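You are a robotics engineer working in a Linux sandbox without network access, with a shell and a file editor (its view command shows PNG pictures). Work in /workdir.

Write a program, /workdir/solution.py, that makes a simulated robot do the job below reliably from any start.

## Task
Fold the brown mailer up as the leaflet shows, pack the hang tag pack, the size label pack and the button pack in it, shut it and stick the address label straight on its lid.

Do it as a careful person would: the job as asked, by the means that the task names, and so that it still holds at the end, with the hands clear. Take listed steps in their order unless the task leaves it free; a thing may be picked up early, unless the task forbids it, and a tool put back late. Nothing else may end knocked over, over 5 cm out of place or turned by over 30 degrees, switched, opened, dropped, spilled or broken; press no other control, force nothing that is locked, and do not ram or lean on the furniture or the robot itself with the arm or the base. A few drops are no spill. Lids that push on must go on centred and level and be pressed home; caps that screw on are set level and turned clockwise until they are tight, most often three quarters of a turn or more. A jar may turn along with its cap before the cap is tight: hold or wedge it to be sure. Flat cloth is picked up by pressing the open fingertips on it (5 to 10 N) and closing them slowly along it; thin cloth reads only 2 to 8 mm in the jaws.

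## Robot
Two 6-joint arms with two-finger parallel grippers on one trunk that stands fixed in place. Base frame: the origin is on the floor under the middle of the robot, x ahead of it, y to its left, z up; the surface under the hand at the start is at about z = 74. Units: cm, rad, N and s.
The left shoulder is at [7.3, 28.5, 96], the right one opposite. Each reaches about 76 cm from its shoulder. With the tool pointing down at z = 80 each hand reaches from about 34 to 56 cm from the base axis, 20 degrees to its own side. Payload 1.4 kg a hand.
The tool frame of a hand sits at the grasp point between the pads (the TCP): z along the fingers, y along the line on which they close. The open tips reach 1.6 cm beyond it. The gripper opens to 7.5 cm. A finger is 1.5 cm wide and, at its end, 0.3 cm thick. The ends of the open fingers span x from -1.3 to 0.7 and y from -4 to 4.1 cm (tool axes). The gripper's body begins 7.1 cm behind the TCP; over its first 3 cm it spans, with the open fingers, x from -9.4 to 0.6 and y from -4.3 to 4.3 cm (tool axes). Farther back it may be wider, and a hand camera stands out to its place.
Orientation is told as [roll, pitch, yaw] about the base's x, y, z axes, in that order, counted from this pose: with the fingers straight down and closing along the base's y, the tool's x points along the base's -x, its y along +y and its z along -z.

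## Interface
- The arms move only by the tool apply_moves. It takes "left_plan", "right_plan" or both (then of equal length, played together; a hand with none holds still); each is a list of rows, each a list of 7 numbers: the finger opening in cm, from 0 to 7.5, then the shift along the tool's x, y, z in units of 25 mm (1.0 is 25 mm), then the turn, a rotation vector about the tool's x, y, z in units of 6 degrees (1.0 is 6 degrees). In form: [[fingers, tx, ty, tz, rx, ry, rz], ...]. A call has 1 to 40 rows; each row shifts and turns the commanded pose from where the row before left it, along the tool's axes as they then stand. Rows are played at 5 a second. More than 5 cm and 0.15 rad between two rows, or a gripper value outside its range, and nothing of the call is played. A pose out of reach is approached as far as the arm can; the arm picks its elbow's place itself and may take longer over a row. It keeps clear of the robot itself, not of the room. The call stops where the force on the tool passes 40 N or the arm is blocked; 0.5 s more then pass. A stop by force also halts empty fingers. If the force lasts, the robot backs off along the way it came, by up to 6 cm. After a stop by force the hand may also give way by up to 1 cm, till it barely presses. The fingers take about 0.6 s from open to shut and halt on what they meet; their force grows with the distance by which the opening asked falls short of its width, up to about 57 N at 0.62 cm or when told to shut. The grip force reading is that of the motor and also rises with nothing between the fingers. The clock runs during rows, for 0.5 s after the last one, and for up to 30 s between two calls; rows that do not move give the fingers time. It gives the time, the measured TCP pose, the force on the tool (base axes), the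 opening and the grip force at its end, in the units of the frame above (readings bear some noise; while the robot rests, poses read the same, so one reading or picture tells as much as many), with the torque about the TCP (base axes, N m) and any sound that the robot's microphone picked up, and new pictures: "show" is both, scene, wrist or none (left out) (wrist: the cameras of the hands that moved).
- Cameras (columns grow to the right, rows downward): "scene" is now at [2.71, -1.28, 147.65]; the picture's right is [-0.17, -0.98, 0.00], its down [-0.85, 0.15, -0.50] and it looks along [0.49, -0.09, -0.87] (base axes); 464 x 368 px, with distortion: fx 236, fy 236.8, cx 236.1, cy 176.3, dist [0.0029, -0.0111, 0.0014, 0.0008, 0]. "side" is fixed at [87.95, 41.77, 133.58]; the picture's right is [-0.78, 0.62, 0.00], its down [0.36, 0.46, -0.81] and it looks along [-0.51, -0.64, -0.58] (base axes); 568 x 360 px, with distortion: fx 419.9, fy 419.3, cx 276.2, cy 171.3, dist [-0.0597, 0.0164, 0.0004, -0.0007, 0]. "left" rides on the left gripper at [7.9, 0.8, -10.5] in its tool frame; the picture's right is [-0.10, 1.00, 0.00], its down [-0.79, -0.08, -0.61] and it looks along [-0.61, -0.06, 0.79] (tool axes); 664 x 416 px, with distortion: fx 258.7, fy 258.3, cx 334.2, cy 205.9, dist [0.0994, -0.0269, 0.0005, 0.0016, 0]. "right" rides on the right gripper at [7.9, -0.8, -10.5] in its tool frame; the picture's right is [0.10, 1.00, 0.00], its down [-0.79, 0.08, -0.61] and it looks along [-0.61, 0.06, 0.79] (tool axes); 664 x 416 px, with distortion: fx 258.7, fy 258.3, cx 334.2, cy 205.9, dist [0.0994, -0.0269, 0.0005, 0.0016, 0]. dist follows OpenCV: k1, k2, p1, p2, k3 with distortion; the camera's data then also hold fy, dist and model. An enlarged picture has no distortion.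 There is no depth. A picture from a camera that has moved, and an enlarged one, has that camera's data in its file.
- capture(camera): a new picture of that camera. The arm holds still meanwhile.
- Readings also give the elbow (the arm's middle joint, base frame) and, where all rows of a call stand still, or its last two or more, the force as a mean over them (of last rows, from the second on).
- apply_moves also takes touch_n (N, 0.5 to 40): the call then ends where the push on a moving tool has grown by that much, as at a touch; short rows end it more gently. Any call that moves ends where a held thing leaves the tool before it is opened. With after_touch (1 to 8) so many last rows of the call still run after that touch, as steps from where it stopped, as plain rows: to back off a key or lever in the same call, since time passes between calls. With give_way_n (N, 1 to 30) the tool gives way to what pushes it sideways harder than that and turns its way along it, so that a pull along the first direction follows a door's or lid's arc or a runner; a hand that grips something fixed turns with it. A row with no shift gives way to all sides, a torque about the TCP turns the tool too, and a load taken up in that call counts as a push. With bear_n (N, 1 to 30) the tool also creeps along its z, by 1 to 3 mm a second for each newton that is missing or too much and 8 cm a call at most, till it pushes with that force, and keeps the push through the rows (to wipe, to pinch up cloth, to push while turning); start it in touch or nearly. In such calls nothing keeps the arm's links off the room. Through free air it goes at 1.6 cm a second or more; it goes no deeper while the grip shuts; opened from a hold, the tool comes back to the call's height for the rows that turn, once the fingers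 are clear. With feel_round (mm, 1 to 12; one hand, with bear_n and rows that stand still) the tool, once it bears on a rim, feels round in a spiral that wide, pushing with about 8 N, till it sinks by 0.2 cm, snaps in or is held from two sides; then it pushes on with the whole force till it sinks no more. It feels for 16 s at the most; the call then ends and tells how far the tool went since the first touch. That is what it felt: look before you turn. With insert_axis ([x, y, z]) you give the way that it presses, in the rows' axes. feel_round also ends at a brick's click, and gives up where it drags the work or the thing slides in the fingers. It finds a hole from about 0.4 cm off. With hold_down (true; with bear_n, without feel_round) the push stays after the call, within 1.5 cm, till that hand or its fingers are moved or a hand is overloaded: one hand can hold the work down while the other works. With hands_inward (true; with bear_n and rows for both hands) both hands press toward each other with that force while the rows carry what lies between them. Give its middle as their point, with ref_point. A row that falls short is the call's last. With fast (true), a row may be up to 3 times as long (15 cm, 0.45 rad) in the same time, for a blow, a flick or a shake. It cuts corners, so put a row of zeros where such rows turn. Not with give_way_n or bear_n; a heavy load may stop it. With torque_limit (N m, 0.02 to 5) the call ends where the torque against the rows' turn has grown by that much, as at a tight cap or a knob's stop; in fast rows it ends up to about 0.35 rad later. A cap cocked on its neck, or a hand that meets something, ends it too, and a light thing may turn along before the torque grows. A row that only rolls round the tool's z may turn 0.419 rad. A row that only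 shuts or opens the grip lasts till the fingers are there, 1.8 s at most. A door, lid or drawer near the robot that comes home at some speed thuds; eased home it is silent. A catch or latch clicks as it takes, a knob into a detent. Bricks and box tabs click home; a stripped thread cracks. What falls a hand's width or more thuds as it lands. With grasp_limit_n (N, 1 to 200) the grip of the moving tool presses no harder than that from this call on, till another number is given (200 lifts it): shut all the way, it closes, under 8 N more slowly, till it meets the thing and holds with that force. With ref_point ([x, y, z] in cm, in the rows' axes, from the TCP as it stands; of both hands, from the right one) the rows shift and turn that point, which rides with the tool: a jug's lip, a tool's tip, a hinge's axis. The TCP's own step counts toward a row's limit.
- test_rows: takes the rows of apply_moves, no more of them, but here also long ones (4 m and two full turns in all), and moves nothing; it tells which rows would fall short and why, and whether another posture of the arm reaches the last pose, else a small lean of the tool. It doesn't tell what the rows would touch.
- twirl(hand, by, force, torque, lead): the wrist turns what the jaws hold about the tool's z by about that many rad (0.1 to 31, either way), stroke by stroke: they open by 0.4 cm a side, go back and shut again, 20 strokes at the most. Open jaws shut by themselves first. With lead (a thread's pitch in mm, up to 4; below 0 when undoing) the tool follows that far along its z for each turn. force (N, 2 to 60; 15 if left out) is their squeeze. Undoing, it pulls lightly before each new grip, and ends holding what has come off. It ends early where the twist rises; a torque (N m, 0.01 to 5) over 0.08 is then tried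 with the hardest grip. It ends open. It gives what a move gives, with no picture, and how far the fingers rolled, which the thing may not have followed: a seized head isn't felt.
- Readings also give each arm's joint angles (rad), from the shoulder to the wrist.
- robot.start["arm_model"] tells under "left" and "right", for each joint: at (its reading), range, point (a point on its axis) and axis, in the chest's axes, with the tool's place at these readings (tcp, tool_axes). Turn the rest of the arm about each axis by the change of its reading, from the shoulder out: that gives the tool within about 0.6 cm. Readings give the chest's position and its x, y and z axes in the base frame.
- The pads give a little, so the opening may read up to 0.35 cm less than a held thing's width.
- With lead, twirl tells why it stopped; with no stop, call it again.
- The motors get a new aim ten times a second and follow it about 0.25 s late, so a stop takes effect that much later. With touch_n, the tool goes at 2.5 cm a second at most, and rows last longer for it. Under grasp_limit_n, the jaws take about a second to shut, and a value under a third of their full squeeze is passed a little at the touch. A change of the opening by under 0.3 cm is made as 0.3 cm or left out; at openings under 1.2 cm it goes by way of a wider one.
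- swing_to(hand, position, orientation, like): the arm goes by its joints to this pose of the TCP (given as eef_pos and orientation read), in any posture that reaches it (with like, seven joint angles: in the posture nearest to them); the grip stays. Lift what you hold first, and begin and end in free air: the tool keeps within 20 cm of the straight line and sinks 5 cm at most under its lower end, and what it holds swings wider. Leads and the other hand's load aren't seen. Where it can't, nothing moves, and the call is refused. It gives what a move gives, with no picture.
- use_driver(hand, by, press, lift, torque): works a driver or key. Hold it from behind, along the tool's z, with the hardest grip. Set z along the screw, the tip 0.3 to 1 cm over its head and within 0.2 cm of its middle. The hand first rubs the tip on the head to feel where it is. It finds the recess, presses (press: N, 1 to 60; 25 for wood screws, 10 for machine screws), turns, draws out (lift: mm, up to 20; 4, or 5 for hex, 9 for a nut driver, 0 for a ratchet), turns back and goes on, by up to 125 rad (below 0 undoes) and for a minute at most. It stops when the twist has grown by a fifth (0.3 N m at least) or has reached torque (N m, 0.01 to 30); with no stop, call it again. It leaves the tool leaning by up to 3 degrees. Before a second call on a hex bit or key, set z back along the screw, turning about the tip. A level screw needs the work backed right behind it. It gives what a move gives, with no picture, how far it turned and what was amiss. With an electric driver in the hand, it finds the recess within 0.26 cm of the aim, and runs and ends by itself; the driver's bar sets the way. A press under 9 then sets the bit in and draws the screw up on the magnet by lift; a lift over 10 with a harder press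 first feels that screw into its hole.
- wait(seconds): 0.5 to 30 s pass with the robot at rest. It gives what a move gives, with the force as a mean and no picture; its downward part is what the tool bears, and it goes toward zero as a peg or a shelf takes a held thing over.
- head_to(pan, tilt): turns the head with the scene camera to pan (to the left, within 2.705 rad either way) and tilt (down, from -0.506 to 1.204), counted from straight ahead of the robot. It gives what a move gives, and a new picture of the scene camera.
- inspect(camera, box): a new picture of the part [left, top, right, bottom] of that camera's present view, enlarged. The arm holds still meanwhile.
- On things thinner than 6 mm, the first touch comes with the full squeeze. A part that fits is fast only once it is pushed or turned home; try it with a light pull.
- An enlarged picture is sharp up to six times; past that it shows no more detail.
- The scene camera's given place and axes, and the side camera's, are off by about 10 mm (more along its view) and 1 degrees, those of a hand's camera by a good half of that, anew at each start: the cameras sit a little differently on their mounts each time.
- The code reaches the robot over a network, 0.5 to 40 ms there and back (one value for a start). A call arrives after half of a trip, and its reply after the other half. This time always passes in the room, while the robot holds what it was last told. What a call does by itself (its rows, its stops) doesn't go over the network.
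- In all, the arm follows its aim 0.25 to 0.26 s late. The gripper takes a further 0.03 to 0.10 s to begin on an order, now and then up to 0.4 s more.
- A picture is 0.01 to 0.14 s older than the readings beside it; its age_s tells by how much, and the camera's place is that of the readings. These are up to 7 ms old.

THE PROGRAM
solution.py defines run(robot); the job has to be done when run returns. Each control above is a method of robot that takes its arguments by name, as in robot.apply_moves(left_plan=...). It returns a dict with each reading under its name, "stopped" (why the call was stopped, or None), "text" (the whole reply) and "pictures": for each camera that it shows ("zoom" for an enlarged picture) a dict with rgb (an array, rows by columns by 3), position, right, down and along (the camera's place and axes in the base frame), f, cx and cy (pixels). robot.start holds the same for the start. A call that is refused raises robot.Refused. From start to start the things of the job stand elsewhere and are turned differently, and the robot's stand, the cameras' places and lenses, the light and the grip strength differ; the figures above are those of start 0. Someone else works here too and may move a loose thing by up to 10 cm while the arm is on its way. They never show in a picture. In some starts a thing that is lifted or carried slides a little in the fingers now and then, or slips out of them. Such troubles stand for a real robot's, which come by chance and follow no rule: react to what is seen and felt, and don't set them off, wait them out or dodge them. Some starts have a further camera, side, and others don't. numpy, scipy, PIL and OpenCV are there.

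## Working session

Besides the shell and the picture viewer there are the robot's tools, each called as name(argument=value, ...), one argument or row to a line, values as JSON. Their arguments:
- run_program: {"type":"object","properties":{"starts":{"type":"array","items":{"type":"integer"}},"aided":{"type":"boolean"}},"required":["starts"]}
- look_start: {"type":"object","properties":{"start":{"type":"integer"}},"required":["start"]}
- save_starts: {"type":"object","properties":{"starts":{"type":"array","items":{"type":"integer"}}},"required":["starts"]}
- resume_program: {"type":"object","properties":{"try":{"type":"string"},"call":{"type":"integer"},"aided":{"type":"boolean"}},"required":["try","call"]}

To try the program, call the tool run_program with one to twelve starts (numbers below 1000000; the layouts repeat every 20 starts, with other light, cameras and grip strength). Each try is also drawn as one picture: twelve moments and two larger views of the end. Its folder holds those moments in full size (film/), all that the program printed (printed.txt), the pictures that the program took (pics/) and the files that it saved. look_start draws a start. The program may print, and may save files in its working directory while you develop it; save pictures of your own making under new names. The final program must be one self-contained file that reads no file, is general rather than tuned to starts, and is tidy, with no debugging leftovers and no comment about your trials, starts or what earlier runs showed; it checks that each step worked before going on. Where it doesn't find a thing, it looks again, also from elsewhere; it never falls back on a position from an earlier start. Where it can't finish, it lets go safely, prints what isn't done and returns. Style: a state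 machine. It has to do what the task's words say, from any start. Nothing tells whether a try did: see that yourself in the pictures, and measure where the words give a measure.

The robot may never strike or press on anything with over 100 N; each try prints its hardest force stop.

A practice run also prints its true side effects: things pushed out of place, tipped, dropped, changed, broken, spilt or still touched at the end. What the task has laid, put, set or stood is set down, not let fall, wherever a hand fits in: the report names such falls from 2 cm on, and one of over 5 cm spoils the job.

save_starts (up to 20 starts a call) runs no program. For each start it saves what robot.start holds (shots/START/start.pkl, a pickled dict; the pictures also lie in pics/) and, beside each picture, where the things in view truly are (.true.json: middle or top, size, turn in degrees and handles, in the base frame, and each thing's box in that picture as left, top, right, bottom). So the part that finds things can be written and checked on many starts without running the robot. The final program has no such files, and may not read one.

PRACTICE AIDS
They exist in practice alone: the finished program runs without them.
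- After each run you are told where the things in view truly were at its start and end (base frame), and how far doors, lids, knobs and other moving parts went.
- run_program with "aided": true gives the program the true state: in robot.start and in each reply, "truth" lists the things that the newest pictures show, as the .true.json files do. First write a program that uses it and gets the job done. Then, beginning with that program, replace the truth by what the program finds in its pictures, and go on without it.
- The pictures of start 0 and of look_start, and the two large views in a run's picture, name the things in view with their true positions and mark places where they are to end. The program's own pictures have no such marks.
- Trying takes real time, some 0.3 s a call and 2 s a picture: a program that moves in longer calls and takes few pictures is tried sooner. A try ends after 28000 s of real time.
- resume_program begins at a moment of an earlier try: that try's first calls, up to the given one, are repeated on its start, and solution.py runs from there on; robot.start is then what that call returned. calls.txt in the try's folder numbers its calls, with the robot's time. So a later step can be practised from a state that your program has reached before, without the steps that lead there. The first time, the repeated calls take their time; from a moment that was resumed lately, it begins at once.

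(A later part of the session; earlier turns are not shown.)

```bash
cd /workdir; cat p3_bench.py
```

```text
# ---------------------------------------------------------------- the bench

PLATFORM_FRONT, PLATFORM_TOP = 15.5, 86.3        # the robot's own shoulder platform
PARKED = {h: Stop(vec(25, 31 * s, TABLE + 26), down(180)) for h, s in SIDE.items()}
LOOKOUT = {"left": Stop(vec(30, 23, TABLE + 17), down(110), 7.5), "right": Stop(vec(28, -28, TABLE + 17), down(242), 7.5)}
# Looks at the flat blank that calibrate the left hand: tip x, y, z from the blank, lean ahead, lean inward, camera side.
CALIBRATION_LOOKS = [
    (-4, -2, 14, 15, 45, 240), (0, 4, 16, -20, 45, 240), (-6, -3, 10, 0, -5, 220), (0, 4, 10, 35, -15, 220),
    (0, 9, 12, 5, 45, 150), (-4, 6, 13, 40, 20, 130), (-7, 6, 13, 15, -10, 90), (10, 7, 11, 35, 15, 70),
    (3, 9, 15, 35, 10, 60), (-1, 9, 13, 0, 30, 50)]


class Bench:
    """What is known of the things on the table, how they are found, and how the hands get about among them."""

    def __init__(self, robot):
        self.robot = robot
        self.hands = Hands(robot)
        self.white, self.mount, self.head_errors = {}, {}, np.zeros(6)
        self.centre, self.yaw = None, 0.0                # the mailer's frame
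        self.folds = {name: 0.0 for name in PANELS}
        self.packs = {}                                  # those on the table, by name: (centre, yaw)
        self.label = None                                # on the feeder: (centre, direction from the free end to the far one)
        self.table_front, self.wall, self.leaflet = 0.0, -100.0, np.zeros((0, 3))

    # ---- frames

    def world(self, point):
        return self.centre + np.asarray(point, float) @ yawed(self.yaw).T

    def local(self, point):
        return (point - self.centre) @ yawed(self.yaw)

    def at(self, point, R, g=None, part=TIP, push=FREE):
        """The stop that puts a part of the tool at a point, all in the mailer's frame."""
        B = yawed(self.yaw)
        return Stop(self.world(point) - B @ R @ part, B @ R, g, B @ push, part)

    def where(self, h, part=TIP):
        p, R = self.hands.pose(h)
        return self.local(p + R @ part)

    def frame(self, panel, folds):
        """A panel's turn and shift from the flat blank, with some creases at other angles than now."""
        return panel_frames({**self.folds, **folds})[panel]

    # ---- getting about

    def feeder_points(self):
        if self.label is None:
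            return np.zeros((0, 3))
        centre, yaw = self.label
        feeder = block(centre + yawed(yaw) @ vec(FEEDER_BEHIND, 0, -FEEDER[2] / 2), yaw, FEEDER, 1.5)
        return np.vstack([feeder, block(centre, yaw, LABEL, 1.5)])

    def pack_points(self, but=None):
        return np.vstack([np.zeros((0, 3))] + [block(*place, PACKS[name].size, 1.2) for name, place in self.packs.items() if name != but])

    def obstacles(self, but=None):
        frames = panel_frames(self.folds)
        mailer = [self.world(points @ frames[name][0].T + frames[name][1]) for name, points in PANEL_POINTS.items()]
        return cKDTree(np.vstack(mailer + [self.feeder_points(), self.pack_points(but)]))

    def clearance(self, h, postures, g, obstacles, tips=True, load=0.0):
        """The least room that a hand has in these postures; load is the radius of what it holds."""
        hands, least = self.hands, np.inf
        others, their_radii = hands.arm[OTHER[h]].spheres(hands.want[OTHER[h]], hands.opening[OTHER[h]])
        for q in postures:
            centres, radii = hands.arm[h].spheres(q, g, tips)
            if load:
                centres, radii = np.vstack([centres, hands.arm[h].true_pose(q)[0]]), np.r_[radii, load]
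            x, y, z = centres.T
            gaps = [z - TABLE, y - self.wall - 1, np.maximum(x - PLATFORM_FRONT, z - PLATFORM_TOP), obstacles.query(centres)[0] - 0.3,
                    (np.linalg.norm(centres[:, None] - others, axis=2) - their_radii).min(1) - 1]
            least = min(least, (np.min(gaps, 0) - radii).min())
        return least

    def room_at(self, h, stops, obstacles, tips=False):
        """The least room that a hand has at these stops, or far below zero where it doesn't reach one."""
        hands = self.hands
        if not all(hands.reaches(h, stop.p, stop.R, 0.1) for stop in stops):
            return -100.0
        return self.clearance(h, [hands.solve(h, stop.p, stop.R, hands.want[h]) for stop in stops], stops[0].g, obstacles, tips)

    def travel(self, h, stop, load=0.0):
        """Takes a hand through free air to a stop, by the simplest way that has room."""
        hands, arm, obstacles = self.hands, self.hands.arm[h], self.obstacles()
        g = hands.opening[h] if stop.g is None else stop.g
        start, end = hands.want[h], hands.solve(h, stop.p, stop.R, hands.want[h])
        if np.abs(end - start).max() < 0.01 and g == hands.opening[h]:
            return

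        def shifted(q, *shift):
            p, R = arm.true_pose(q)
            return arm.solve(p + shift, R, q)[0]

        def routes():
            yield [end]
            aside = hands.solve(h, *PARKED[h][:2], start)
            for up, back, out in ((5, 0, 0), (10, 3, 0), (6, 6, 0), (6, 2, 8), (16, 5, 0), (10, 8, 10)):
                first, last = (shifted(q, -back, out * SIDE[h], up) for q in (start, end))
                yield from ([first, end], [last, end], [first, last, end], [first, aside, last, end])

        def room(route):
            legs = [np.linspace(a, b, int(np.abs(b - a).max() / 0.1) + 3)[1:] for a, b in zip([start] + route, route)]
            return self.clearance(h, np.vstack(legs), max(g, hands.width(h)), obstacles, load=load)

        enough, best = min(2.0, room([start]) - 0.2, self.clearance(h, [end], max(g, hands.width(h)), obstacles, load=load) - 0.2), None
        for route in routes():
            found = room(route)
            if best is None or found > best[0] + 0.1:
                best = found, route
            if found >= enough:
                break
        hands.swing(h, best[1], g)
        if np.linalg.norm(hands.pose(h)[0] - stop.p) > 2.5:
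            hands.resync(h)
            raise Trouble(f"the {h} hand was held back on its way")

    def move(self, h, stops, **how):
        return self.hands.move(**{h: stops}, **how)

    def park(self):
        for h in SIDE:
            self.travel(h, PARKED[h])

    # ---- looking

    def head_view(self, picture):
        view = View(picture, self.white.get("scene"))
        self.white["scene"] = view.white
        view.p, view.R = head_pose(view, self.head_errors)
        return view

    def overview(self):
        self.hands.last = self.robot.head_to(pan=0.0, tilt=1.05)
        return self.head_view(self.hands.last["pictures"]["scene"])

    def close_up(self, overview, points, border=4):
        pixels = overview.pixels(np.asarray(points))
        low, high = pixels.min(0) - border, pixels.max(0) + border
        half = max((high - low) / overview.size).clip(1 / 6, 1) * overview.size / 2
        middle = np.clip((low + high) / 2, half, overview.size - half)
        box = [int(x) for x in np.r_[middle - half, middle + half]]
        return self.head_view(self.robot.inspect(camera="scene", box=box)["pictures"]["zoom"])

    def hand_view(self, h):
        self.hands.last = self.hands.rest(h, rows=1, show="wrist")
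        view, (p, R) = View(self.hands.last["pictures"][h], self.white[h]), self.hands.pose(h)
        place, axes = mounted(self.mount[h], self.hands.arm[h].errors)
        view.p, view.R = p + R @ place, R @ axes
        return view

    def find_blank(self, with_head=False):
        overview = self.overview()
        self.centre, self.yaw, share = search_blank(overview)
        if share < 0.5:
            raise Trouble("the flat mailer is not in view")
        view = self.close_up(overview, self.world([(u, v, 0) for *_, outline in PANELS.values() for u, v in outline]))
        self.centre, self.yaw, errors, share = fit_blank(view, self.centre, self.yaw, with_head)
        self.head_errors += errors
        return share

    def calibrate_hand(self, h):
        """Fits an arm's errors to what its camera sees of the flat blank; gives the share of the rim that fits."""
        hands, shots = self.hands, []
        middle = np.clip(self.centre, (35, -6, TABLE), (41, 1, TABLE))
        stops = [Stop(middle + vec(x, y * SIDE[h], z) - tool(h, *lean) @ TIP, tool(h, *lean), 7.5) for x, y, z, *lean in CALIBRATION_LOOKS]
        for stop in stops + [LOOKOUT[h]]:
            self.travel(h, stop)
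            shots.append((hands.rest(h, show="wrist")["pictures"][h], hands.joints(h)))
        self.white[h] = np.median([View(picture).white for picture, _ in shots], 0)
        shots = [(View(picture, self.white[h]), q) for picture, q in shots]
        p, R = hands.reading(h)
        self.mount[h] = R.T @ (shots[-1][0].p - p), R.T @ shots[-1][0].R
        hands.arm[h].errors, share = fit_arm(hands.arm[h], shots, self.mount[h], hands.width(h), self.centre, self.yaw)
        self.travel(h, PARKED[h])
        return share

    def find_bounds(self):
        """The table's front edge, the wall at its right edge and the foot of the leaflet."""
        self.table_front, self.wall, self.leaflet = table_bounds(self.overview())

    def find_packs(self, names):
        """Looks for these packs with the head, and for those that it misses with the right hand's camera."""
        self.park()
        overview = self.overview()
        for name in names:
            self.packs.pop(name, None)
            rough = search_pack(overview, name)
            found = rough and fit_pack(self.close_up(overview, block(*rough, (14, 14, 2))), name, *rough)
            if found:
                self.packs[name] = found
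        for x, y in ((28, -24), (42, -24), (36, 0)):
            if missing := [name for name in names if name not in self.packs]:
                self.travel("right", Stop(vec(x, y, TABLE + 25), down(180), 7.5))
                view = self.hand_view("right")
                for name in missing:
                    rough = search_pack(view, name)
                    if found := rough and fit_pack(view, name, *rough):
                        self.packs[name] = found

    def find_label(self):
        self.park()
        overview = self.overview()
        rough = search_label(overview)
        self.label = rough and fit_label(self.close_up(overview, block(*rough, (14, 14, 2))), *rough)
        if self.label is None:
            self.travel("left", Stop(vec(38, 24, TABLE + 24), down(180), 7.5))
            view = self.hand_view("left")
            rough = search_label(view)
            self.label = rough and fit_label(view, *rough)
        if self.label is None:
            raise Trouble("the label is not in view")

    def look(self, *changed):
        """Measures the mailer's place and creases from three sides; the changed creases may stand at any angle."""
        for h in SIDE:
            self.travel(h, LOOKOUT[h])
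        frames = panel_frames(self.folds)
        points = [self.world(frames[name][0] @ vec(u, v, 0) + frames[name][1]) for name, (*_, outline) in PANELS.items() for u, v in outline]
        views = [self.close_up(self.overview(), points, 10)] + [self.hand_view(h) for h in SIDE]
        self.centre, self.yaw, self.folds = track_mailer(views, self.centre, self.yaw, self.folds, changed)
```

```bash
cd /workdir; cat p4_fold.py
```

```text
# ---------------------------------------------------------------- folding

def moment(stiffness, angle, rest=-np.inf):
    """What a crease holds against being bent to an angle (N cm): it is a spring until it yields."""
    return stiffness * np.clip(angle - rest, 0, 0.4 * angle + 9.6)


def sprung_back(angle):
    """Where a crease comes to rest after it was bent to an angle."""
    return 0.6 * (angle - 16)


class Folder(Bench):
    """The hands' work on the mailer. Each step leaves in self.folds what it expects the creases to be."""

    # ---- holding and letting go

    def press_on(self, h, spot, R, force):
        self.travel(h, self.at((*spot, 5), R, 0, CORNER))
        self.move(h, [self.at((*spot, z), R, 0, CORNER, -n * UP) for z, n in ((2, 0), (CARD, 0), (CARD, force))])

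    def lift_off(self, h, up=8):
        p, R = self.hands.goal(h)
        self.move(h, [Stop(p, R), Stop(p + up * UP, R)])

    def pinch_wall(self, h, force=10):
        """Takes a finished side wall between the fingers and presses it on the table."""
        def astride(z, g, n=0):
            return self.at((1 - 0.7 * (z - 3), 8.5 * SIDE[h], z), ahead(35) @ down(180), g, TIP, -n * UP)

        self.travel(h, astride(10, 3.5))
        self.move(h, astride(3, 3.5))
        self.hands.rest(h, 0)
        self.move(h, astride(3, 0, force))

    def let_go(self, h, back=9):
        hands = self.hands
        p, R = hands.pose(h)
        self.move(h, Stop(p, R))
        hands.rest(h, min(7.5, max(3.0, hands.width(h) + 1)), options=dict(grasp_limit_n=200))
        while back > 1 and not hands.reaches(h, p - back * R[:, 2], R):
            back -= 1
        self.move(h, Stop(p - back * R[:, 2], R))

    def press_ridge(self, h):
        """Holds the box down with the fingertips astride the outer corner of a side wall."""
        s, R = SIDE[h], tool(h, 8, 55, 180)
        upper = vec(0, np.sign(R[2, 1]) * 0.65, 1.6)
        stops = [self.at((-1, s * (8.25 + out), WALL_TOP + up), R, 1.3, upper, n * vec(0, -0.12 * s, -1))
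                 for up, out, n in ((4, 4, 0), (0.5, 2, 0), (0.4, -0.2, 0), (0, -0.2, 3), (0, 0, 16))]
        self.travel(h, stops[0])
        self.move(h, stops[1:])

    # ---- flaps that lie on the table

    def stroke(self, h, crease, out, length, R, angle, most_lean, squeeze, goal=168):
        """One fingertip stands on the card behind a crease. The other closes on the flap's edge and takes it up as the hand leans back."""
        hands, crease, out = self.hands, vec(*crease, CARD), vec(*out, 0)
        side, axis, press = -np.sign(R[:, 1] @ out), np.cross(out, UP), -15 * UP

        def stand(lean, g, push=FREE, up=0.0, asked=None):
            return self.at(foot + up * UP, rot(axis * np.radians(lean)) @ R, asked or g, vec(0.6, side * g / 2, 1.6), push)

        def footing(g):
            return vec(*self.where(h, vec(0.6, side * g / 2, 1.6))[:2], CARD)

        reach, height = length * vec(*cos_sin(angle))
        foot = crease - min(6.9 - reach, length + 0.3) * out
        while most_lean > 10 and not hands.reaches(h, *stand(most_lean, 3)[:2], 0.08):
            most_lean -= 2
        self.travel(h, stand(-3, 7.5, up=height + 3))
        self.move(h, [stand(-3, 7.5, up=0.6), stand(-3, 7.5), stand(-3, 7.5, press)])
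        foot = footing(7.5)
        behind = (crease - foot) @ out
        if angle < 31:
            self.move(h, [stand(-3, 7.2, press - n * out, asked=behind + 1) for n in range(1, 6)], options=dict(grasp_limit_n=squeeze))
            if hands.width(h) < behind + 0.7 * length:
                angle = np.degrees(np.arccos(max(0, (hands.width(h) - behind) / length)))
        if angle < 31:
            base, leans = hands.width(h) - reach, np.linspace(0, most_lean, int(most_lean / 8) + 2)[1:]
            spans = [base * c + np.sqrt(max(1, length ** 2 - (base * s + height) ** 2)) for c, s in map(cos_sin, leans)]
            self.move(h, [stand(a, g, press - 5 * out, asked=g - 1.5) for a, g in zip(leans, spans)], turn=8.2)
            lean, peak = most_lean, angle + most_lean
        else:
            top = min(most_lean, np.degrees(np.arcsin(min(1, (length - 1.5) / max(behind, 0.1)))))
            peak = min(goal, 90 + top + np.degrees(np.arcsin(min(1, behind * cos_sin(top)[0] / length))))
            stops = []
            for a in np.linspace(angle, peak, int(abs(peak - angle) / 8) + 2):
                lean = np.interp(a, [angle, 130, 150, 170], [0, top, top, top - 15 * (behind > length - 0.3)])
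                c, s = cos_sin(a - lean)
                span = behind * cos_sin(lean)[0] + length * c if c > 0 else behind * cos_sin(a)[1] / s
                stops.append(stand(lean, np.clip(span + 0.25, 1.25, 7.5), press - 3 * out * (a > 90)))
            self.move(h, stops + stops[-1:] * 2, turn=8.2, options=dict(grasp_limit_n=3 * squeeze))
        foot, g = footing(hands.width(h)), hands.width(h)
        self.move(h, [stand(lean * (1 - k / 5), g + (7.5 - g) * min(k, 4) / 4, press) for k in range(1, 6)], options=dict(grasp_limit_n=200))
        foot = footing(7.5)
        self.move(h, [stand(0, 7.5, press), stand(0, 7.5), stand(0, 7.5, up=1), stand(0, 7.5, up=length + 2.5)])
        return max(angle, sprung_back(peak))

    def fold_back_ear(self, side):
        name, s = side + " back ear", SIDE[side]
        self.folds[name] = self.stroke("right", (8.3, 8.5 * s), (0, s), 5.15, ahead(15) @ down(180), self.folds[name], 40, 5)

    def raise_front(self):
        self.folds["front"] = self.stroke("right", (-5.67, -4), (-1, 0), 6.18, leftward(25) @ down(270), self.folds["front"], 45, 6)

    def crease_inner_wall(self, h):
        s, top = SIDE[h], self.folds[h + " top"]
        angle = self.stroke(h, (-1, 15.45 * s), (0, s), 6.3, ahead(22) @ down(180), top + self.folds[h + " inner"], 36, 5, goal=135)
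        self.folds[h + " inner"] = angle - top

    # ---- flaps that stand

    def set_front(self):
        """Pushes the front wall over with the back of a shut finger until its ears give, so that it stays upright."""
        def pushing(angle, load, off=(0, 0, 0)):
            Q, t = self.frame("front", {"front": angle})
            outward, normal = -Q[:, 0], Q[:, 2]
            R = ahead(np.interp(angle, [80, 120], [20, 0])) @ leftward(20) @ down(270)
            s = np.sign(R[:, 1] @ (normal - outward))
            flank = R @ vec(0, -s * 0.19, 0.98)
            flank = unit(flank * (1, 0, 1))
            tip = Q @ vec(-11.85, -4, 0) + t + 1.2 * (flank if flank @ normal < 0 else -outward)
            return self.at(tip + off, R, 0, vec(0, s * 0.22, 1.6), load * moment(0.374, angle) / (5 if angle > 70 else 6.18) * normal)

        start = self.folds["front"]
        self.press_on("left", (3, 6), tool("left", 20, 30, 130), 17)
        self.travel("right", pushing(start, 0, (-2, 0, 4)))
        way = [pushing(start, 0, (-1.5, 0, 0)), pushing(start, 0)] + [pushing(a, 1) for a in (78, 90, 105, 120, 133) if a > start]
        self.move("right", way + [pushing(136 + 2 * load, load) for load in (1.5, 2, 2, 2.5, 2.5, 3, 3, 3.2, 3.2, 3.2)])
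        self.move("right", [pushing(*x) for x in ((138, 2), (133, 1), (120, 0.7), (100, 0.4), (80, 0), (70, 0), (70, 0, (0, 0, 5)))])
        self.folds.update({"front": 84, "left front ear": -8, "right front ear": -8})
        self.lift_off("left")

    def fold_front_ear(self, h):
        """Pinches the ear from above and turns it right round."""
        hands, s, name = self.hands, SIDE[h], h + " front ear"

        def pinching(angle, g=None, up=0.0):
            Q, t = self.frame(name, {name: angle})
            z, x = Q[:, 0], -s * Q[:, 1]
            return self.at(Q @ vec(-9.07 - up, 12.2 * s, CARD / 2) + t, np.c_[x, np.cross(z, x), z], g, CORNER)

        self.press_on(OTHER[h], (1, -13 * s), tool(OTHER[h], 10, 25, 180), 15)
        start = first = self.folds[name]
        while first < start + 45 and not hands.reaches(h, *pinching(first)[:2], 0.04):
            first += 2
        R = pinching(first).R
        above, astride = (Stop(stop.p + (stop.R - R) @ CORNER, R, 4) for stop in (pinching(start, up=6), pinching(start)))
        self.travel(h, above)
        self.move(h, [astride, pinching(first, 3), pinching(first + 3, 0)])
        hands.rest(h, 0)
        self.move(h, [pinching(a) for a in [*np.arange(first + 10, 166, 12), 166, 166, *np.linspace(166, 88, 7)]])
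        hands.rest(h, 2.5, rows=1)
        self.move(h, pinching(88, 2.5, 7))
        self.folds[name] = 86
        self.lift_off(OTHER[h])

    def crease_outer_wall(self, h):
        """Pinches the raised inner wall and takes the outer wall up by it."""
        hands, s = self.hands, SIDE[h]
        start, top, rest = self.folds[h + " outer"], self.folds[h + " top"], self.folds[h + " inner"]
        steep = max(top + rest, 55 - start)

        def pinching(outer, inner, g=None, up=0.0, load=0):
            folds = {h + " outer": outer, h + " inner": inner - top}
            (Q, t), R = self.frame(h + " inner", folds), leftward(-s * (90 - outer - inner)) @ ahead(15) @ down(180)
            push = load * moment(0.255, outer, start) / 6.5 * self.frame(h + " outer", folds)[0][:, 2]
            return self.at(Q @ vec(0, 19.4 * s, CARD / 2) + t - up * R[:, 2], R, g, CORNER, push)

        self.press_on(OTHER[h], (0, -3 * s), tool(OTHER[h], 10, 32, 180), 15)
        stop, R = pinching(start, top + rest), pinching(start, steep).R
        astride = Stop(stop.p + (stop.R - R) @ CORNER, R, 4)
        self.travel(h, Stop(astride.p - 5 * R[:, 2], R, 4))
        self.move(h, [astride, pinching(start, steep, 3), pinching(start, steep, 0)])
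        hands.rest(h, 0)
        self.move(h, [pinching(a, np.interp(a, [40, 90], [steep, 25]), load=1) for a in [*np.arange(start + 10, 90, 10), 90, 90]])
        self.move(h, [pinching(*x) for x in ((75, 28), (60, 32), (46, 36))])
        hands.rest(h, 3, rows=1)
        self.move(h, pinching(46, 36, 3, 7))
        self.folds[h + " outer"] = 42
        self.lift_off(OTHER[h])

    def hold_back_up(self):
        """Cranks the back wall up by its ears, hand over hand; the left hand then keeps it up and the box down."""
        hands = self.hands

        def take_ear(h):
            name = h + " back ear"
            riding = self.frame(name, {name: 90})[0].T @ ahead(3) @ down(180)

            def pinching(angle, g=None, back=0.0, press=0.0, ear=self.folds[name]):
                Q, t = self.frame(name, {"back": angle, name: ear})
                return self.at(Q @ (vec(8.45, 11.15 * SIDE[h], CARD / 2) - back * riding[:, 2]) + t, Q @ riding, g, TIP, -press * UP)

            self.travel(h, pinching(self.folds["back"], 4, 7))
            self.move(h, pinching(self.folds["back"], 4))
            hands.rest(h, 0, rows=1)
            return pinching

        right = None
        if self.folds["back"] < 36:
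            right = take_ear("right")
            self.move("right", [right(a, press=1.5) for a in np.linspace(self.folds["back"], 46, 7)])
            self.folds["back"] = 46
        left = take_ear("left")
        if right:
            self.move("right", right(46, 0))
            hands.rest("right", 3, rows=1)
            self.move("right", right(46, 3, 8))
            self.travel("right", PARKED["right"])
        held = left(86, press=8, ear=90)
        tip, edge = yawed(self.yaw) @ leftward(2.5) @ yawed(-self.yaw), self.world((0, 8.83, 0.1))
        self.move("left", [left(a, press=2) for a in np.linspace(self.folds["back"], 86, 7)]
                  + [held, held._replace(p=edge + tip @ (held.p - edge), R=tip @ held.R)])
        self.folds["back"] = 86

    def roll_wall(self, h):
        """One fingertip rolls the inner wall over the ears while the other backs the outer wall; then the palm presses the tabs home."""
        hands, s, forward = self.hands, SIDE[h], ahead(46) @ down(180)
        outer0, top0, inner0 = (self.folds[f"{h} {name}"] for name in ("outer", "top", "inner"))

        def rolling(outer, top, inner, radius, gap=0.2, off=0.0, load=1):
            outer, top, inner = max(outer, outer0), max(top, top0), max(inner, inner0)
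            folds = {h + " outer": outer, h + " top": top, h + " inner": inner}
            (Q, t), (P, c) = self.frame(h + " inner", folds), self.frame(h + " outer", folds)
            lead = Q @ vec(2.7, s * (15.81 + radius), 0) + t
            across = lead - (P @ vec(2.7, s * 13.13, -gap) + c)
            lean = np.clip(np.degrees(np.arctan2(across[2], -s * across[1])), 0, np.interp(outer, [45, 85], [38, 56]))
            g = np.clip(np.hypot(across[1], max(across[2], 0)), 1.3, 5)
            on_inner = moment(0.24, inner, inner0 - 3) / radius
            on_outer = max(0, 0.255 * (outer - outer0) - on_inner * (radius + 7 * cos_sin(top + inner)[0])) / 4.3 * (outer > 85)
            push = load * (on_inner * Q[:, 2] + on_outer * P[:, 2])
            push[0] = 0.2 * abs(push[1])
            return self.at(lead - off * Q[:, 2], leftward(-s * lean) @ forward, g, vec(0.3, -s * g / 2, 1.6), push)

        def astride(z, g, force=0, v=8.5, u=2.7):
            return self.at((u, s * v, z), forward, g, TIP, -force * UP)._replace(part=PALM)

        clear = rolling(0, 0, 0, 2.4, off=2.8, load=0)
        self.travel(h, clear._replace(p=clear.p + yawed(self.yaw) @ vec(-3, 3 * s, 7)))
        self.move(h, [clear._replace(p=clear.p + yawed(self.yaw) @ vec(-2, 2.5 * s, 1)), clear, rolling(0, 0, 0, 2.4, load=0)])
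        self.move(h, [rolling(*x) for x in ((55, 3, inner0 + 3, 2.4), (70, 6, inner0 + 10, 2.5), (85, 8, 60, 2.6), (88, 10, 74, 2.7), (89, 12, 88, 2.8))])
        self.move(h, [rolling(*x, gap=0.1) for x in ((89, 12, 105, 2.9), (89, 12, 122, 3), (89, 20, 132, 3.2))])
        self.move(h, [astride(z, g, n, 9.1 - g / 2) for z, g, n in ((3.6, 2, 0), (3.1, 1.6, 0), (2.7, 1.3, 0), (2.2, 1.3, 8))])
        self.move(h, [astride(1.9, 1.3, 12)] * 2)
        self.folds.update({h + " outer": 90, h + " top": 85, h + " inner": 95})
        self.seat_tabs(h)
        p, R = hands.pose(h)
        self.move(h, [Stop(p, R, 1.3, -3 * UP, PALM), astride(2.7, 1.3)], options=dict(grasp_limit_n=200))
        self.move(h, [astride(2.7, 3)] * 2 + [astride(10, 3, u=-4.3)])

    def seat_tabs(self, h):
        """With the palm on the wall's top, the fingers gently bring the tabs over their slots until they are heard to take."""
        hands = self.hands

        def press(force, g, limit):
            self.move(h, [Stop(*hands.pose(h), g, -force * UP, PALM)] * 3, options=dict(grasp_limit_n=limit))

        hands.clicks = 0
        for force in (24, 27, 29):
            hands.rest(h, 0, rows=4, options=dict(grasp_limit_n=4))
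            for n in (17, 21, force):
                press(n, 0, 4)
            press(force, 1.3, 200)
            if hands.clicks >= 2:
                return press(27, 1.3, 200)
            press(10, 1.3, 200)

    # ---- the lid

    def crease_wings(self):
        """Both hands pinch the lid's wings and turn them in, one after the other."""
        c, s = cos_sin(48)

        def pinching(h, angle, g=None, back=0.0, turn=0.0):
            z, x = vec(-c, -SIDE[h] * s, 0), vec(-s, SIDE[h] * c, 0)
            Q, t = self.frame(h + " wing", {h + " wing": angle})
            R = Q @ leftward(SIDE[h] * turn) @ np.c_[x, np.cross(z, x), z]
            return self.at(Q @ (vec(19.37, SIDE[h] * 11.56, CARD / 2) - back * z) + t, R, g)

        def both(angles, *how):
            self.hands.move(**{h: [pinching(h, a, *how) for a in angles[h]] for h in SIDE})

        start, rest = {h: self.folds[h + " wing"] for h in SIDE}, sprung_back(120)
        for h in SIDE:
            self.travel(h, pinching(h, start[h], 4, 5, 12))
        both({h: [start[h]] for h in SIDE}, 4)
        both({h: [start[h]] * 4 for h in SIDE}, 0)
        both({"left": np.linspace(start["left"], 90, 11).clip(None, 30), "right": np.linspace(start["right"], 132, 11).clip(None, 120)})
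        both({"left": [30] * 6, "right": np.linspace(120, 50, 6)})
        both({"left": np.linspace(36, 132, 9).clip(None, 120), "right": [50] * 9})
        both({"left": np.linspace(120, rest, 5), "right": np.linspace(50, rest, 5)})
        both({h: [rest] * 2 for h in SIDE}, 2.5)
        both({h: [rest] for h in SIDE}, 2.5, 6)
        self.folds.update({h + " wing": rest for h in SIDE})

    def flatten_wings(self):
        """With one finger behind the lid, each hand wipes its wing round and pinches it flat, so that it stays square."""
        Q, t = self.frame("lid", {"back": 88})

        def wiping(h, angle, slack, load=1.0, out=0.0, up=0.0, radius=4.2):
            rest = self.folds[h + " wing"]
            c, s = cos_sin(rest if angle is None else angle)
            depth = radius * s - CARD / 2 * c + CARD / 2
            g = np.clip(depth + slack, 0, 7.5)
            point = Q @ vec(18.97 + up, SIDE[h] * (7.66 + radius * c + CARD / 2 * s + out), depth - max(g, 0.6) / 2) + t
            push = load * moment(0.22, angle or 0, rest) / radius * s
            return self.at(point, tool(h, 5 + 2 * up, 55, 90), g, vec(-0.55, 0, 1.6), vec(0, -SIDE[h] * push, 0))

        def both(steps, **how):
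            self.hands.move(**{h: [wiping(h, *step) for step in steps] for h in SIDE}, **how)

        for h in SIDE:
            self.travel(h, wiping(h, None, 2.5, 0, 5, 4))
        both([(None, 2.5, 0, 2.5), (None, 2.5, 0)])
        both([step for step in ((75, 2.3), (90, 2), (105, 1.8), (118, 1.5), (130, 1.1), (140, 0.7)) if step[0] > self.folds["left wing"]])
        both([(150, 0.3, 0.7), (160, 0, 0.3), (170, -2, 0)], options=dict(grasp_limit_n=15))
        both([(172, -2, 0)] * 6)
        both([(164, 0.3, 0), (152, 0.6, 0.3), (138, 0.9, 0.3), (125, 1.2, 0, 0, 0, 5), (115, 1.2, 0, 1, 0, 6.6)], options=dict(grasp_limit_n=200))
        both([(90, 1.2, 0, 3, 0, 6.2), (90, 1.2, 0, 6, 3, 6.2)])
        self.folds.update({h + " wing": 90 for h in SIDE})

    def crease_tuck(self):
        """Pinches the tuck flap from above and bends it forward."""
        hands, lid0, tuck0 = self.hands, self.folds["lid"], self.folds["tuck"]

        def pinching(lid, tuck, lean, g=0.0, off=-CARD / 2, up=0.0):
            Q, t = self.frame("tuck", {"lid": lid, "tuck": max(tuck, tuck0)})
            R = ahead(lean) @ down(270)
            return self.at(Q @ vec(26.85 + up, 0, -off) + t, R, g, vec(0, np.sign(R[0, 1]) * g / 2, 1.6))

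        top = 85
        while top > 60 and not hands.reaches("right", *pinching(-15, top, top - 15)[:2], 0.06):
            top -= 3
        self.press_ridge("left")
        self.travel("right", pinching(lid0, 0, 35, 4, 2, 4))
        self.move("right", [pinching(lid0, *x) for x in ((0, 30, 4, 1.8), (8, 28, 2.5, 0.6), (16, 26, 1.2, 0.2), (25, 25))])
        hands.rest("right", 0)
        bends = (-5, 36), (-9, 47), (-13, 58), (-15, top), (-15, top), (-9, 55), (-3, 45), (0, 36)
        self.move("right", [pinching(lid, tuck, lid + tuck) for lid, tuck in bends])
        self.move("right", [pinching(0, 36, 36, 4, 1.85, up) for up in (0, 0, 3)])
        self.folds["tuck"] = 33
        self.lift_off("left")

    def shut_lid(self):
        """The front fingertip curls the tuck flap in and draws the lid down; the rear one lands on the lid and presses it home."""
        g, radius, v = 5.4, 3.7, 1.5
        lid0, tuck0 = self.folds["lid"], self.folds["tuck"]
        rear = vec(0, np.sign(down(270)[0, 1]) * g / 2, 1.6)

        def touches(lid, tuck, clear=0.0, off=0.0, up=0.0):
            """Where the front fingertip is on the flap, and how far from its crease the rear one is on the lid."""
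            folds = {"back": 90, "lid": lid, "tuck": tuck}
            (Q, t), (L, e) = self.frame("tuck", folds), self.frame("lid", folds)
            front = Q @ vec(22.95 + radius + up, v, -off) + t
            along, _, depth = L.T @ (front - e)
            along -= np.sqrt(max(0, g * g - (depth + clear) ** 2))
            return front, L @ vec(along, v, -clear) + e, along - 11.97, Q, L

        def curling(lid, tuck, clear=0.0, lean=None, load=1, off=0.0, up=0.0):
            front, back, lever, Q, L = touches(lid, tuck, clear, off, up)
            (c, s), on_tuck = cos_sin(tuck), moment(0.33, tuck, tuck0) / radius
            lacking = moment(0.65, lid, lid0) - on_tuck * (radius + 11 * c)
            push = on_tuck * Q[:, 2] + (lacking / max(11 * s, 5) * Q[:, 0] if clear else lacking / lever * L[:, 2])
            lean = np.degrees(np.arctan2(*(back - front)[[2, 0]])) if lean is None else lean
            return self.at(front, ahead(lean) @ down(270), g, rear * (1, -1, 1), load * push)

        def pressing(lid, load=1.0, lean=-4, off=0.0):
            lever, (L, e) = touches(69, 111)[2], self.frame("lid", {"back": 90, "lid": lid})
            return self.at(L @ vec(11.97 + lever, v, -off) + e, ahead(lean) @ down(270), g, rear, load * moment(0.65, lid, lid0) / lever * L[:, 2])

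        self.press_ridge("left")
        self.travel("right", curling(lid0, tuck0, 1, 30, 0, 2, 2.5))
        self.move("right", [curling(lid0, tuck0, 1, 28, 0, 1.5), curling(lid0, tuck0, 1, 24, 0, 0.2)])
        self.move("right", [curling(max(lid, lid0), max(tuck, tuck0 + more), 1, lean) for lid, tuck, more, lean in ((14, 45, 8, 20), (28, 55, 14, 16), (36, 65, 18, 14))])
        self.move("right", [curling(*x) for x in ((40, 80, 1.2), (42, 92, 1), (43, 102, 0.7), (45, 107), (45, 108), (45, 108))])
        self.move("right", [curling(*x) for x in ((52, 114), (58, 114), (58, 114), (64, 113), (69, 111), (69, 111))])
        self.move("right", [pressing(*x) for x in ((71, 1, 20), (73, 1, 8), (75,), (82, 1.5), (82, 1.5), (89, 1.8), (89, 1.8), (92, 2.7), (92, 2.7), (92, 2.7))])
        self.move("right", [pressing(90, 0), pressing(88, 0, off=3), pressing(88, 0, off=8)])
        self.folds.update({"lid": 91, "tuck": 88})
        self.lift_off("left")
```

```bash
cd /workdir; cat p5_job.py
```

```text
# ---------------------------------------------------------------- moving things

# Places on the blank for the left and the right fingertip to slide it by.
DRAG_SPOTS = [((0, 13), (0, -13)), ((16, 0), (-9, 0)), ((-9, 0), (16, 0)), ((0, -13), (0, 13))]
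LABEL_PLACE = vec(0, -2.1, LID_TOP)      # as the leaflet shows it from above
LABEL_HANGS = 35                         # how steeply the label hangs from the fingers


def blank_gap(pose, points):
    """The least distance from the flat blank at (x, y, yaw) to these points."""
    local = (points - vec(*pose[:2], 0)) @ yawed(pose[2])
    return sample(OUTLINE, (local[:, :2] + GRID_ORIGIN) * GRID).min() if len(points) else np.inf


def pack_stop(centre, camera, lean, g, up=0.0):
    """The right hand across a pack, leaning about the line on which its fingers close."""
    c, s = cos_sin(lean)
    R = yawed(camera - 180) @ ahead(lean) @ down(180)
    return Stop(centre + yawed(camera) @ vec(lean / 25, 0, 0.7 * c + 0.65 * abs(s) - 0.5 + up) - 0.9 * R[:, 2], R, g)


class Packer(Folder):
    """Slides the mailer about, and handles the packs and the label."""

    # ---- the mailer

    def work_place(self):
        """Where the hands reach every fold, as near as feeder, leaflet and the table's edges allow."""
        fixed = np.vstack([self.feeder_points(), self.leaflet])
        places = [vec(x, y, 0) for x in np.arange(max(31, self.table_front + 7), 42, 0.5) for y in np.arange(max(-9, self.wall + 37), 0, 0.5)]
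        return min(places, key=lambda p: np.hypot(p[0] - 36, p[1] + 4) + 10 * max(0, 1.5 - blank_gap(p, fixed)))

    def off_place(self):
        """By how many times its tolerance the mailer is off the work place."""
        off = vec(*self.centre[:2], wrap(self.yaw)) - self.work_place()
        return np.abs(off / (1.0, 1.0, 2.5)).max()

    def way_to_place(self):
        """The blank's poses on its way to the work place, clear of what stays where it is."""
        start, goal = vec(*self.centre[:2], wrap(self.yaw)), self.work_place()
        fixed = np.vstack([self.feeder_points(), self.leaflet, np.linspace((10, self.wall, 0), (80, self.wall, 0), 70)])

        def through(*poses):
            return np.vstack([start] + [np.linspace(a, b, int(np.abs((b - a) / (1.5, 1.5, 4)).max()) + 2)[1:] for a, b in zip((start,) + poses, poses)])

        turning_places = [goal[:2] + (dx, dy) for dx in (0, 3, 6) for dy in (-4, 0, 4)]
        ways = [through(goal)] + [through(vec(*p, start[2]), vec(*p, 0), goal) for p in turning_places]
        return min(ways, key=lambda way: sum(0.1 + max(0, 1.4 - blank_gap(pose, fixed)) ** 2 for pose in way))

    def slide_blank(self, way):
        """Slides the blank along the first part of its way under two pressed fingertips."""
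        hands, obstacles = self.hands, self.obstacles()
        way = way[np.abs(way[:, 2] - way[0, 2]) < 36]
        spots = max(DRAG_SPOTS, key=lambda pair: (yawed(way[[0, -1], 2].mean())[:2, :2] @ np.subtract(*pair))[1])
        plans = {}
        for h, spot in zip(SIDE, spots):
            options = []
            for lean in (0, 15, -12, 30):
                for shift in (0, 3.5, -3.5):
                    point = vec(*spot, CARD) + shift * (vec(1, 0, 0) if spot[0] == 0 else vec(0, 1, 0))
                    R = ahead(lean) @ down(180)
                    stops = [Stop(vec(x, y, TABLE) + yawed(yaw) @ point - R @ CORNER, R, 0, FREE, CORNER) for x, y, yaw in way]
                    options.append((min(1.5, self.room_at(h, stops[::3] + stops[-1:], obstacles)), stops))
            plans[h] = max(options, key=lambda option: option[0])[1]
        for h, (first, *_) in plans.items():
            self.travel(h, first._replace(p=first.p + 4 * UP))
        hands.move(**{h: [stops[0]._replace(p=stops[0].p + UP), stops[0], stops[0]._replace(push=-9 * UP)] for h, stops in plans.items()})
        offsets = {h: hands.pose(h)[0] - stops[0].p for h, stops in plans.items()}

        def sliding(h):
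            stops = plans[h]
            headings = [unit(b.p - a.p + 1e-9) for a, b in zip(stops, stops[1:])]
            return [stop._replace(p=stop.p + offsets[h], push=6 * (0.8 * heading - UP)) for stop, heading in zip(stops, headings[:1] + headings)]

        hands.move(step=1, **{h: sliding(h) for h in SIDE})
        ends = {h: sliding(h)[-1] for h in SIDE}
        hands.move(**{h: [end._replace(p=end.p + (end.p - hands.pose(h)[0]) * (1, 1, 0))] * 2 for h, end in ends.items()})
        hands.move(**{h: [Stop(hands.pose(h)[0] + up * UP, ends[h].R) for up in (0, 5)] for h in SIDE})
        self.centre, self.yaw = vec(*way[-1, :2], TABLE), way[-1, 2]

    def carry_box(self):
        """Takes the box by its finished side walls and slides it to the work place."""
        hands = self.hands
        for h in SIDE:
            self.pinch_wall(h, 0)
        holds = {h: (self.local(hands.goal(h)[0]), yawed(-self.yaw) @ hands.goal(h)[1]) for h in SIDE}
        *place, self.yaw = self.work_place()
        self.centre = vec(*place, TABLE)
        hands.move(step=1, turn=3, **{h: [self.at(p, R, 0, FREE)] * 2 for h, (p, R) in holds.items()})
        for h in SIDE:
            self.let_go(h)

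    # ---- the packs

    def grasp(self, name, centre, yaw, leans=(0, 10, -12, 20, 30, -25, 40, 50)):
        """The camera side and the least lean with which the right hand can take a pack there."""
        obstacles = self.obstacles(but=name)
        for lean in leans:
            for camera in (yaw, yaw + 180):
                if self.room_at("right", [pack_stop(centre, camera, lean, PACKS[name].size[1] + 2, up) for up in (0, 7)], obstacles) > 0.5:
                    return camera, lean

    def pack_in_way(self, way):
        return next((name for name, place in self.packs.items() if self.near_way(name, place, way, 3.0)), None)

    @staticmethod
    def near_way(name, place, way, margin):
        points = block(*place, PACKS[name].size, 1.5)
        return any(blank_gap(pose, points) < margin for pose in way)

    def free_spot(self, name, lean, way):
        """The nearest place beside the blank's way where a pack can be put down with this lean and taken again upright."""
        size, others, now = PACKS[name].size, cKDTree(self.pack_points(but=name)), self.packs[name][0]
        spots = [(vec(x, y, now[2]), yaw) for x in np.arange(max(23, self.table_front + 6), 57, 1.5)
                 for y in np.arange(max(-44, self.wall + 5), -16, 1.5) for yaw in (180, 225, 135, 270)]
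        for place in sorted(spots, key=lambda spot: np.linalg.norm(spot[0] - now)):
            room = block(*place, size + (0, 3, 0), 1.5)
            if room[:, 1].min() < self.wall + 1 or others.query(room)[0].min() < 1.5 or self.near_way(name, place, way[::-1], 4.0):
                continue
            if (put := self.grasp(name, *place, [lean])) and self.grasp(name, *place, (0, 10)):
                return place[0], put[0]
        raise Trouble(f"there is no free place for the {name}")

    def take_pack(self, name, camera, lean):
        """Looks again from above the pack, and lifts it if it is still there."""
        hands, width = self.hands, PACKS[name].size[1]
        centre, yaw = self.packs[name]
        self.travel("right", pack_stop(centre, camera, lean, width + 2, 7))
        seen = fit_pack(self.hand_view("right"), name, centre, yaw)
        if seen is None or np.linalg.norm(seen[0] - centre) > 2:
            raise Trouble(f"the {name} is not where it was")
        centre, camera = seen[0], camera + wrap(seen[1] - camera, 180)
        self.move("right", [pack_stop(centre, camera, lean, width + 2, up) for up in (2.5, 0)])
        hands.rest("right", 0, rows=3, options=dict(grasp_limit_n=15))
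        self.move("right", pack_stop(centre, camera, lean, 0, 4))
        del self.packs[name]
        self.check_held(name)

    def check_held(self, name):
        if abs(self.hands.width("right") - PACKS[name].size[1]) > 0.7:
            raise Trouble(f"the {name} is not in the fingers")

    def put_pack(self, name, stop_at):
        """Sets the held pack down; stop_at gives the hand's stop at a height over its place."""
        hands = self.hands
        self.move("right", [stop_at(1.5), stop_at(0), stop_at(0)._replace(push=-3 * UP)])
        self.check_held(name)
        hands.rest("right", PACKS[name].size[1] + 0.8, options=dict(grasp_limit_n=200))
        self.move("right", [stop_at(0.3)._replace(g=None), stop_at(3)._replace(g=None)])

    def shift_pack(self, name, way):
        """Takes a pack to where it is out of the way and easy to reach."""
        found = self.grasp(name, *self.packs[name])
        if found is None:
            return self.draw_pack_in(name)
        centre, camera = self.free_spot(name, found[1], way)
        self.take_pack(name, *found)
        self.travel("right", pack_stop(centre, camera, found[1], 0, 4), load=3.5)
        self.put_pack(name, lambda up: pack_stop(centre, camera, found[1], 0, up))
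        self.packs[name] = centre, camera

    def draw_pack_in(self, name):
        """Hooks the fingertips behind a pack that is too far to grasp and draws it nearer."""
        centre, yaw = self.packs[name]
        heading = np.degrees(np.arctan2(centre[1] + 28.5, centre[0] - 7.3))
        away, R = yawed(heading)[:, 0], yawed(heading) @ ahead(45) @ down(180)
        behind = ((block(centre, yaw, PACKS[name].size) - centre) @ away).max() + 2

        def hooking(along, up):
            return Stop(vec(*centre[:2], TABLE + up) + along * away - R @ CORNER, R, 3)

        self.travel("right", hooking(behind - 1, 6))
        self.move("right", [hooking(behind, 2.5), hooking(behind, 0.7), hooking(behind - 11, 0.7), hooking(behind - 10, 1), hooking(behind - 11, 6)], step=1.2)

    def pack(self, name, camera, lean, level):
        """Lays a pack in the middle of the box, on top of those that are there."""
        def over(up, u=0.6, v=0.0, forward=9):
            stop = pack_stop(vec(u, v, CARD + (level + 0.5) * 1.7 + 0.2 + up), 270, lean, 0)
            return self.at(stop.p + 0.9 * stop.R[:, 2], ahead(forward) @ stop.R, 0, vec(0, 0, 0.9))

        high = 8.5 - 1.7 * level
        self.take_pack(name, camera, lean)
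        self.travel("right", over(high, -1, -19, 15), load=3.5)
        self.check_held(name)
        self.move("right", over(high, -0.3, 0, 15))
        self.put_pack(name, over)
        self.move("right", [over(*x)._replace(g=None) for x in ((high, -0.5, 0, 15), (high + 1, -3, -6, 15))])

    # ---- the label

    def take_label(self):
        """Pinches the label's free end and peels it off the feeder."""
        def pinching(along, up, g):
            centre, heading = self.label
            R = yawed(heading) @ ahead(60) @ down(90)
            return Stop(centre + yawed(heading) @ vec(along - 2.8, 0, up) - R @ TIP, R, g)

        self.travel("left", pinching(-5, 7, 2.6))
        seen = fit_label(self.hand_view("left"), *self.label)
        if seen is None or np.linalg.norm(seen[0] - self.label[0]) > 2:
            raise Trouble("the label is not where it was")
        self.label = seen
        self.move("left", [pinching(-5, 1, 2.6), pinching(-3, 0.2, 2.6), pinching(0, 0.2, 2.6), pinching(0, 0.2, 2.6)])
        self.move("left", [pinching(0, 0.4, 1.3)] + [pinching(0, 0.7, 0)] * 3)
        self.move("left", [pinching(*x, 0) for x in ((0, 1.5), (0.3, 3), (0.3, 4.5), (-1, 7))], step=1)

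    def stick_label(self):
        """Lays the held label on the lid, far end first; the right hand holds it down while the left one lets go."""
        hands, R = self.hands, ahead(60) @ down(90)
        hanging = ahead(-LABEL_HANGS)

        def laying(u, up, g=0.0):
            return self.at(LABEL_PLACE + (u, 0, up) + shift, turn @ R, g)

        shift, turn = np.zeros(3), np.eye(3)
        self.travel("left", laying(-1.6, 6.5), load=6)
        axes = yawed(self.yaw) @ hanging
        expected = self.world(self.where("left")) + 2.8 * axes[:, 0]
        seen = fit_hanging_label(self.close_up(self.overview(), block(expected, 0, (12, 12, 6))), expected, axes)
        if seen is None:
            raise Trouble("the label is not in the fingers")
        along, across, twist = seen
        turn = hanging @ yawed(-twist) @ hanging.T
        shift = 2.8 * hanging[:, 0] - turn @ hanging @ vec(2.8 + along, across, 0)
        self.move("left", [laying(*x) for x in ((-1.6, 4.4), (-1.6, 4.4), (-1.65, 3.6), (-2.15, 2.6), (-2.5, 1.6), (-2.65, 0.8))], step=1)
        holding = [self.at(LABEL_PLACE + (1.5, v, up), tool("right", 5, 35, 90), 0, CORNER, -n * UP) for v, up, n in ((-3, 5, 0), (0, 1, 0), (0, 0, 0), (0, 0, 6))]
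        self.travel("right", holding[0])
        self.move("right", holding[1:])
        self.move("left", [laying(-2.5, 1.1, 1.3)] * 3)
        self.move("left", [laying(*x, 1.3) for x in ((-3.5, 1.2), (-5, 1.4), (-7, 2), (-8, 6))], step=1)
        self.lift_off("right", 4)
        self.travel("left", LOOKOUT["left"])

    def rub_label(self):
        """Presses the label down all along its length."""
        def touching(u, up, n=0):
            return self.at(LABEL_PLACE + (u, 0, up), ahead(10) @ down(180), 3.6, CORNER, -n * UP)

        self.travel("right", touching(3, 4))
        self.move("right", [touching(u, *x) for u in (3.2, 1.6, 0, -1.6, -3.2) for x in ((1,), (0,), (0, 8), (0, 8), (0,), (1,))])
        self.lift_off("right", 5)


# ---------------------------------------------------------------- the job

class State(Enum):
    SURVEY = "finding the things"
    CALIBRATE = "calibrating the hands"
    PLACE = "putting the blank in its place"
    BACK_EARS = "folding the back ears"
    FRONT_WALL = "raising the front wall"
    INNER_WALLS = "creasing the inner walls"
    FRONT_EARS = "folding the front ears"
    OUTER_WALLS = "creasing the outer walls"
    SIDE_WALLS = "locking the side walls"
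    PACKS = "packing the packs"
    WINGS = "folding the lid's wings"
    LID = "shutting the lid"
    LABEL = "sticking the label on"
    DONE = "done"


class GiveUp(Exception):
    """A step has been tried too often."""


class Job(Packer):
    """The state machine. A state's method checks what was last seen, acts once if need be, and returns the next state."""
    BOTH = ("right", "left")

    def __init__(self, robot):
        super().__init__(robot)
        self.state, self.tries, self.calibrated, self.packed = State.SURVEY, Counter(), set(), []

    def run(self):
        try:
            while self.state is not State.DONE:
                try:
                    self.state = getattr(self, "do_" + self.state.name.lower())()
                except (Trouble, self.robot.Refused) as trouble:
                    print(f"While {self.state.value}: {trouble}")
                    self.insist("recovering", 12)
                    self.recover()
        except GiveUp as reason:
            states = list(State)
            print(f"Gave up {reason}. Not done:", "; ".join(state.value for state in states[states.index(self.state):-1]))
        self.free_hands()

    def may_try(self, what, times):
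        self.tries[what] += 1
        return self.tries[what] <= times

    def insist(self, what, times):
        if not self.may_try(what, times):
            raise GiveUp(what)

    def free_hands(self):
        for h in SIDE:
            try:
                if self.hands.pose(h)[0][2] < TABLE + 16 or self.hands.opening[h] < 7.5:
                    self.let_go(h, 6)
                self.travel(h, LOOKOUT[h])
            except (Trouble, self.robot.Refused) as trouble:
                print(f"While freeing the {h} hand: {trouble}")

    def recover(self):
        self.free_hands()
        if len(self.calibrated) == 2:
            self.look(*PANELS)
            self.find_packs([name for name in PACKS if name not in self.packed])

    def locked(self, h):
        return self.folds[h + " outer"] > 80 and self.folds[h + " top"] + self.folds[h + " inner"] > 160

    def moved_to_place(self, slack):
        """Takes one step towards having the blank at the work place with no pack in the way, if that is needed."""
        way = self.way_to_place()
        if name := self.pack_in_way(way):
            self.insist("moving the " + name, 5)
            self.shift_pack(name, way)
            self.find_packs([name])
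        elif self.off_place() > slack and self.may_try(f"sliding the blank while {self.state.value}", 10):
            self.slide_blank(way)
            self.look()
        else:
            return False
        return True

    # ---- the states

    def do_survey(self):
        self.insist("looking for the things", 3)
        self.centre = vec(35, 0, TABLE)
        self.park()
        if self.find_blank(with_head=True) < 0.6:
            raise Trouble("the flat mailer is not clearly seen")
        self.find_bounds()
        return State.CALIBRATE

    def do_calibrate(self):
        for h in self.BOTH:
            if h not in self.calibrated:
                self.insist("calibrating the hands", 6)
                centre, yaw, share = self.centre, self.yaw, self.calibrate_hand(h)
                self.find_blank()
                if share > 0.7 and np.linalg.norm(self.centre - centre) < 0.3 and abs(wrap(self.yaw - yaw)) < 1:
                    self.calibrated.add(h)
                return State.CALIBRATE
        self.find_label()
        self.find_packs(PACKS)
        return State.PLACE

    def do_place(self):
        return State.PLACE if self.moved_to_place(1) else State.BACK_EARS

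    def do_back_ears(self):
        if self.moved_to_place(2.5):
            return State.BACK_EARS
        for side in self.BOTH:
            name = side + " back ear"
            if self.folds[name] < 82 and self.may_try(name, 8):
                self.fold_back_ear(side)
                self.look(name)
                return State.BACK_EARS
        return State.FRONT_WALL

    def do_front_wall(self):
        if self.moved_to_place(2.5):
            return State.FRONT_WALL
        if self.folds["front"] < 58:
            self.insist("raising the front wall", 9)
            self.raise_front()
        elif self.folds["front"] < 80 and self.may_try("setting the front wall", 3):
            self.set_front()
        else:
            return State.INNER_WALLS
        self.look("front")
        return State.FRONT_WALL

    def do_inner_walls(self):
        if self.moved_to_place(2.5):
            return State.INNER_WALLS
        for h in self.BOTH:
            if self.folds[h + " top"] + self.folds[h + " inner"] < 35:
                self.insist(f"creasing the {h} inner wall", 9)
                self.crease_inner_wall(h)
                self.look(h + " inner")
                return State.INNER_WALLS
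        return State.FRONT_EARS

    def do_front_ears(self):
        for h in self.BOTH:
            name = h + " front ear"
            if self.folds[name] < 78:
                self.insist("folding the " + name, 4)
                self.fold_front_ear(h)
                self.look(name)
                return State.FRONT_EARS
        return State.FRONT_EARS if self.moved_to_place(2) else State.OUTER_WALLS

    def do_outer_walls(self):
        for h in self.BOTH:
            if self.folds[h + " outer"] < 30:
                self.insist(f"creasing the {h} outer wall", 4)
                self.crease_outer_wall(h)
                self.look(h + " outer", h + " inner")
                return State.OUTER_WALLS
        return State.SIDE_WALLS

    def do_side_walls(self):
        for h in self.BOTH:
            if not self.locked(h):
                self.insist(f"locking the {h} wall", 4)
                if self.locked(OTHER[h]):
                    self.pinch_wall(OTHER[h])
                else:
                    self.hold_back_up()
                self.roll_wall(h)
                self.let_go(OTHER[h])
                self.look(h + " outer", h + " top", h + " inner", "back")
                return State.SIDE_WALLS
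        return State.PACKS

    def do_packs(self):
        if self.off_place() > 2.5 and self.may_try("moving the box", 3):
            self.carry_box()
            self.look()
            return State.PACKS
        waiting = [name for name in PACKS if name not in self.packed]
        if not waiting:
            return State.WINGS
        name = waiting[0]
        self.insist("packing the " + name, 6)
        self.find_packs(waiting)
        if name in self.packs:
            if found := self.grasp(name, *self.packs[name], (0, 10, 20)):
                self.pack(name, *found, len(self.packed))
                self.packed.append(name)
                self.look()
            else:
                self.shift_pack(name, self.way_to_place())
        return State.PACKS

    def do_wings(self):
        least = min(self.folds[h + " wing"] for h in SIDE)
        if least < 45:
            self.insist("creasing the wings", 3)
            self.crease_wings()
        elif least < 84 and self.may_try("flattening the wings", 3):
            self.flatten_wings()
        else:
            return State.LID
        self.look("left wing", "right wing", "lid")
        return State.WINGS

    def do_lid(self):
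        if self.folds["lid"] > 86:
            return State.LABEL
        if self.off_place() > 3.5 and self.may_try("moving the box", 5):
            self.carry_box()
        elif self.folds["tuck"] < 22:
            self.insist("creasing the tuck flap", 3)
            self.crease_tuck()
        else:
            self.insist("shutting the lid", 4)
            self.shut_lid()
        self.look("lid", "tuck")
        return State.LID

    def do_label(self):
        self.insist("sticking the label on", 3)
        self.find_label()
        self.take_label()
        self.stick_label()
        self.rub_label()
        self.look()
        return State.DONE


def run(robot):
    Job(robot).run()
```

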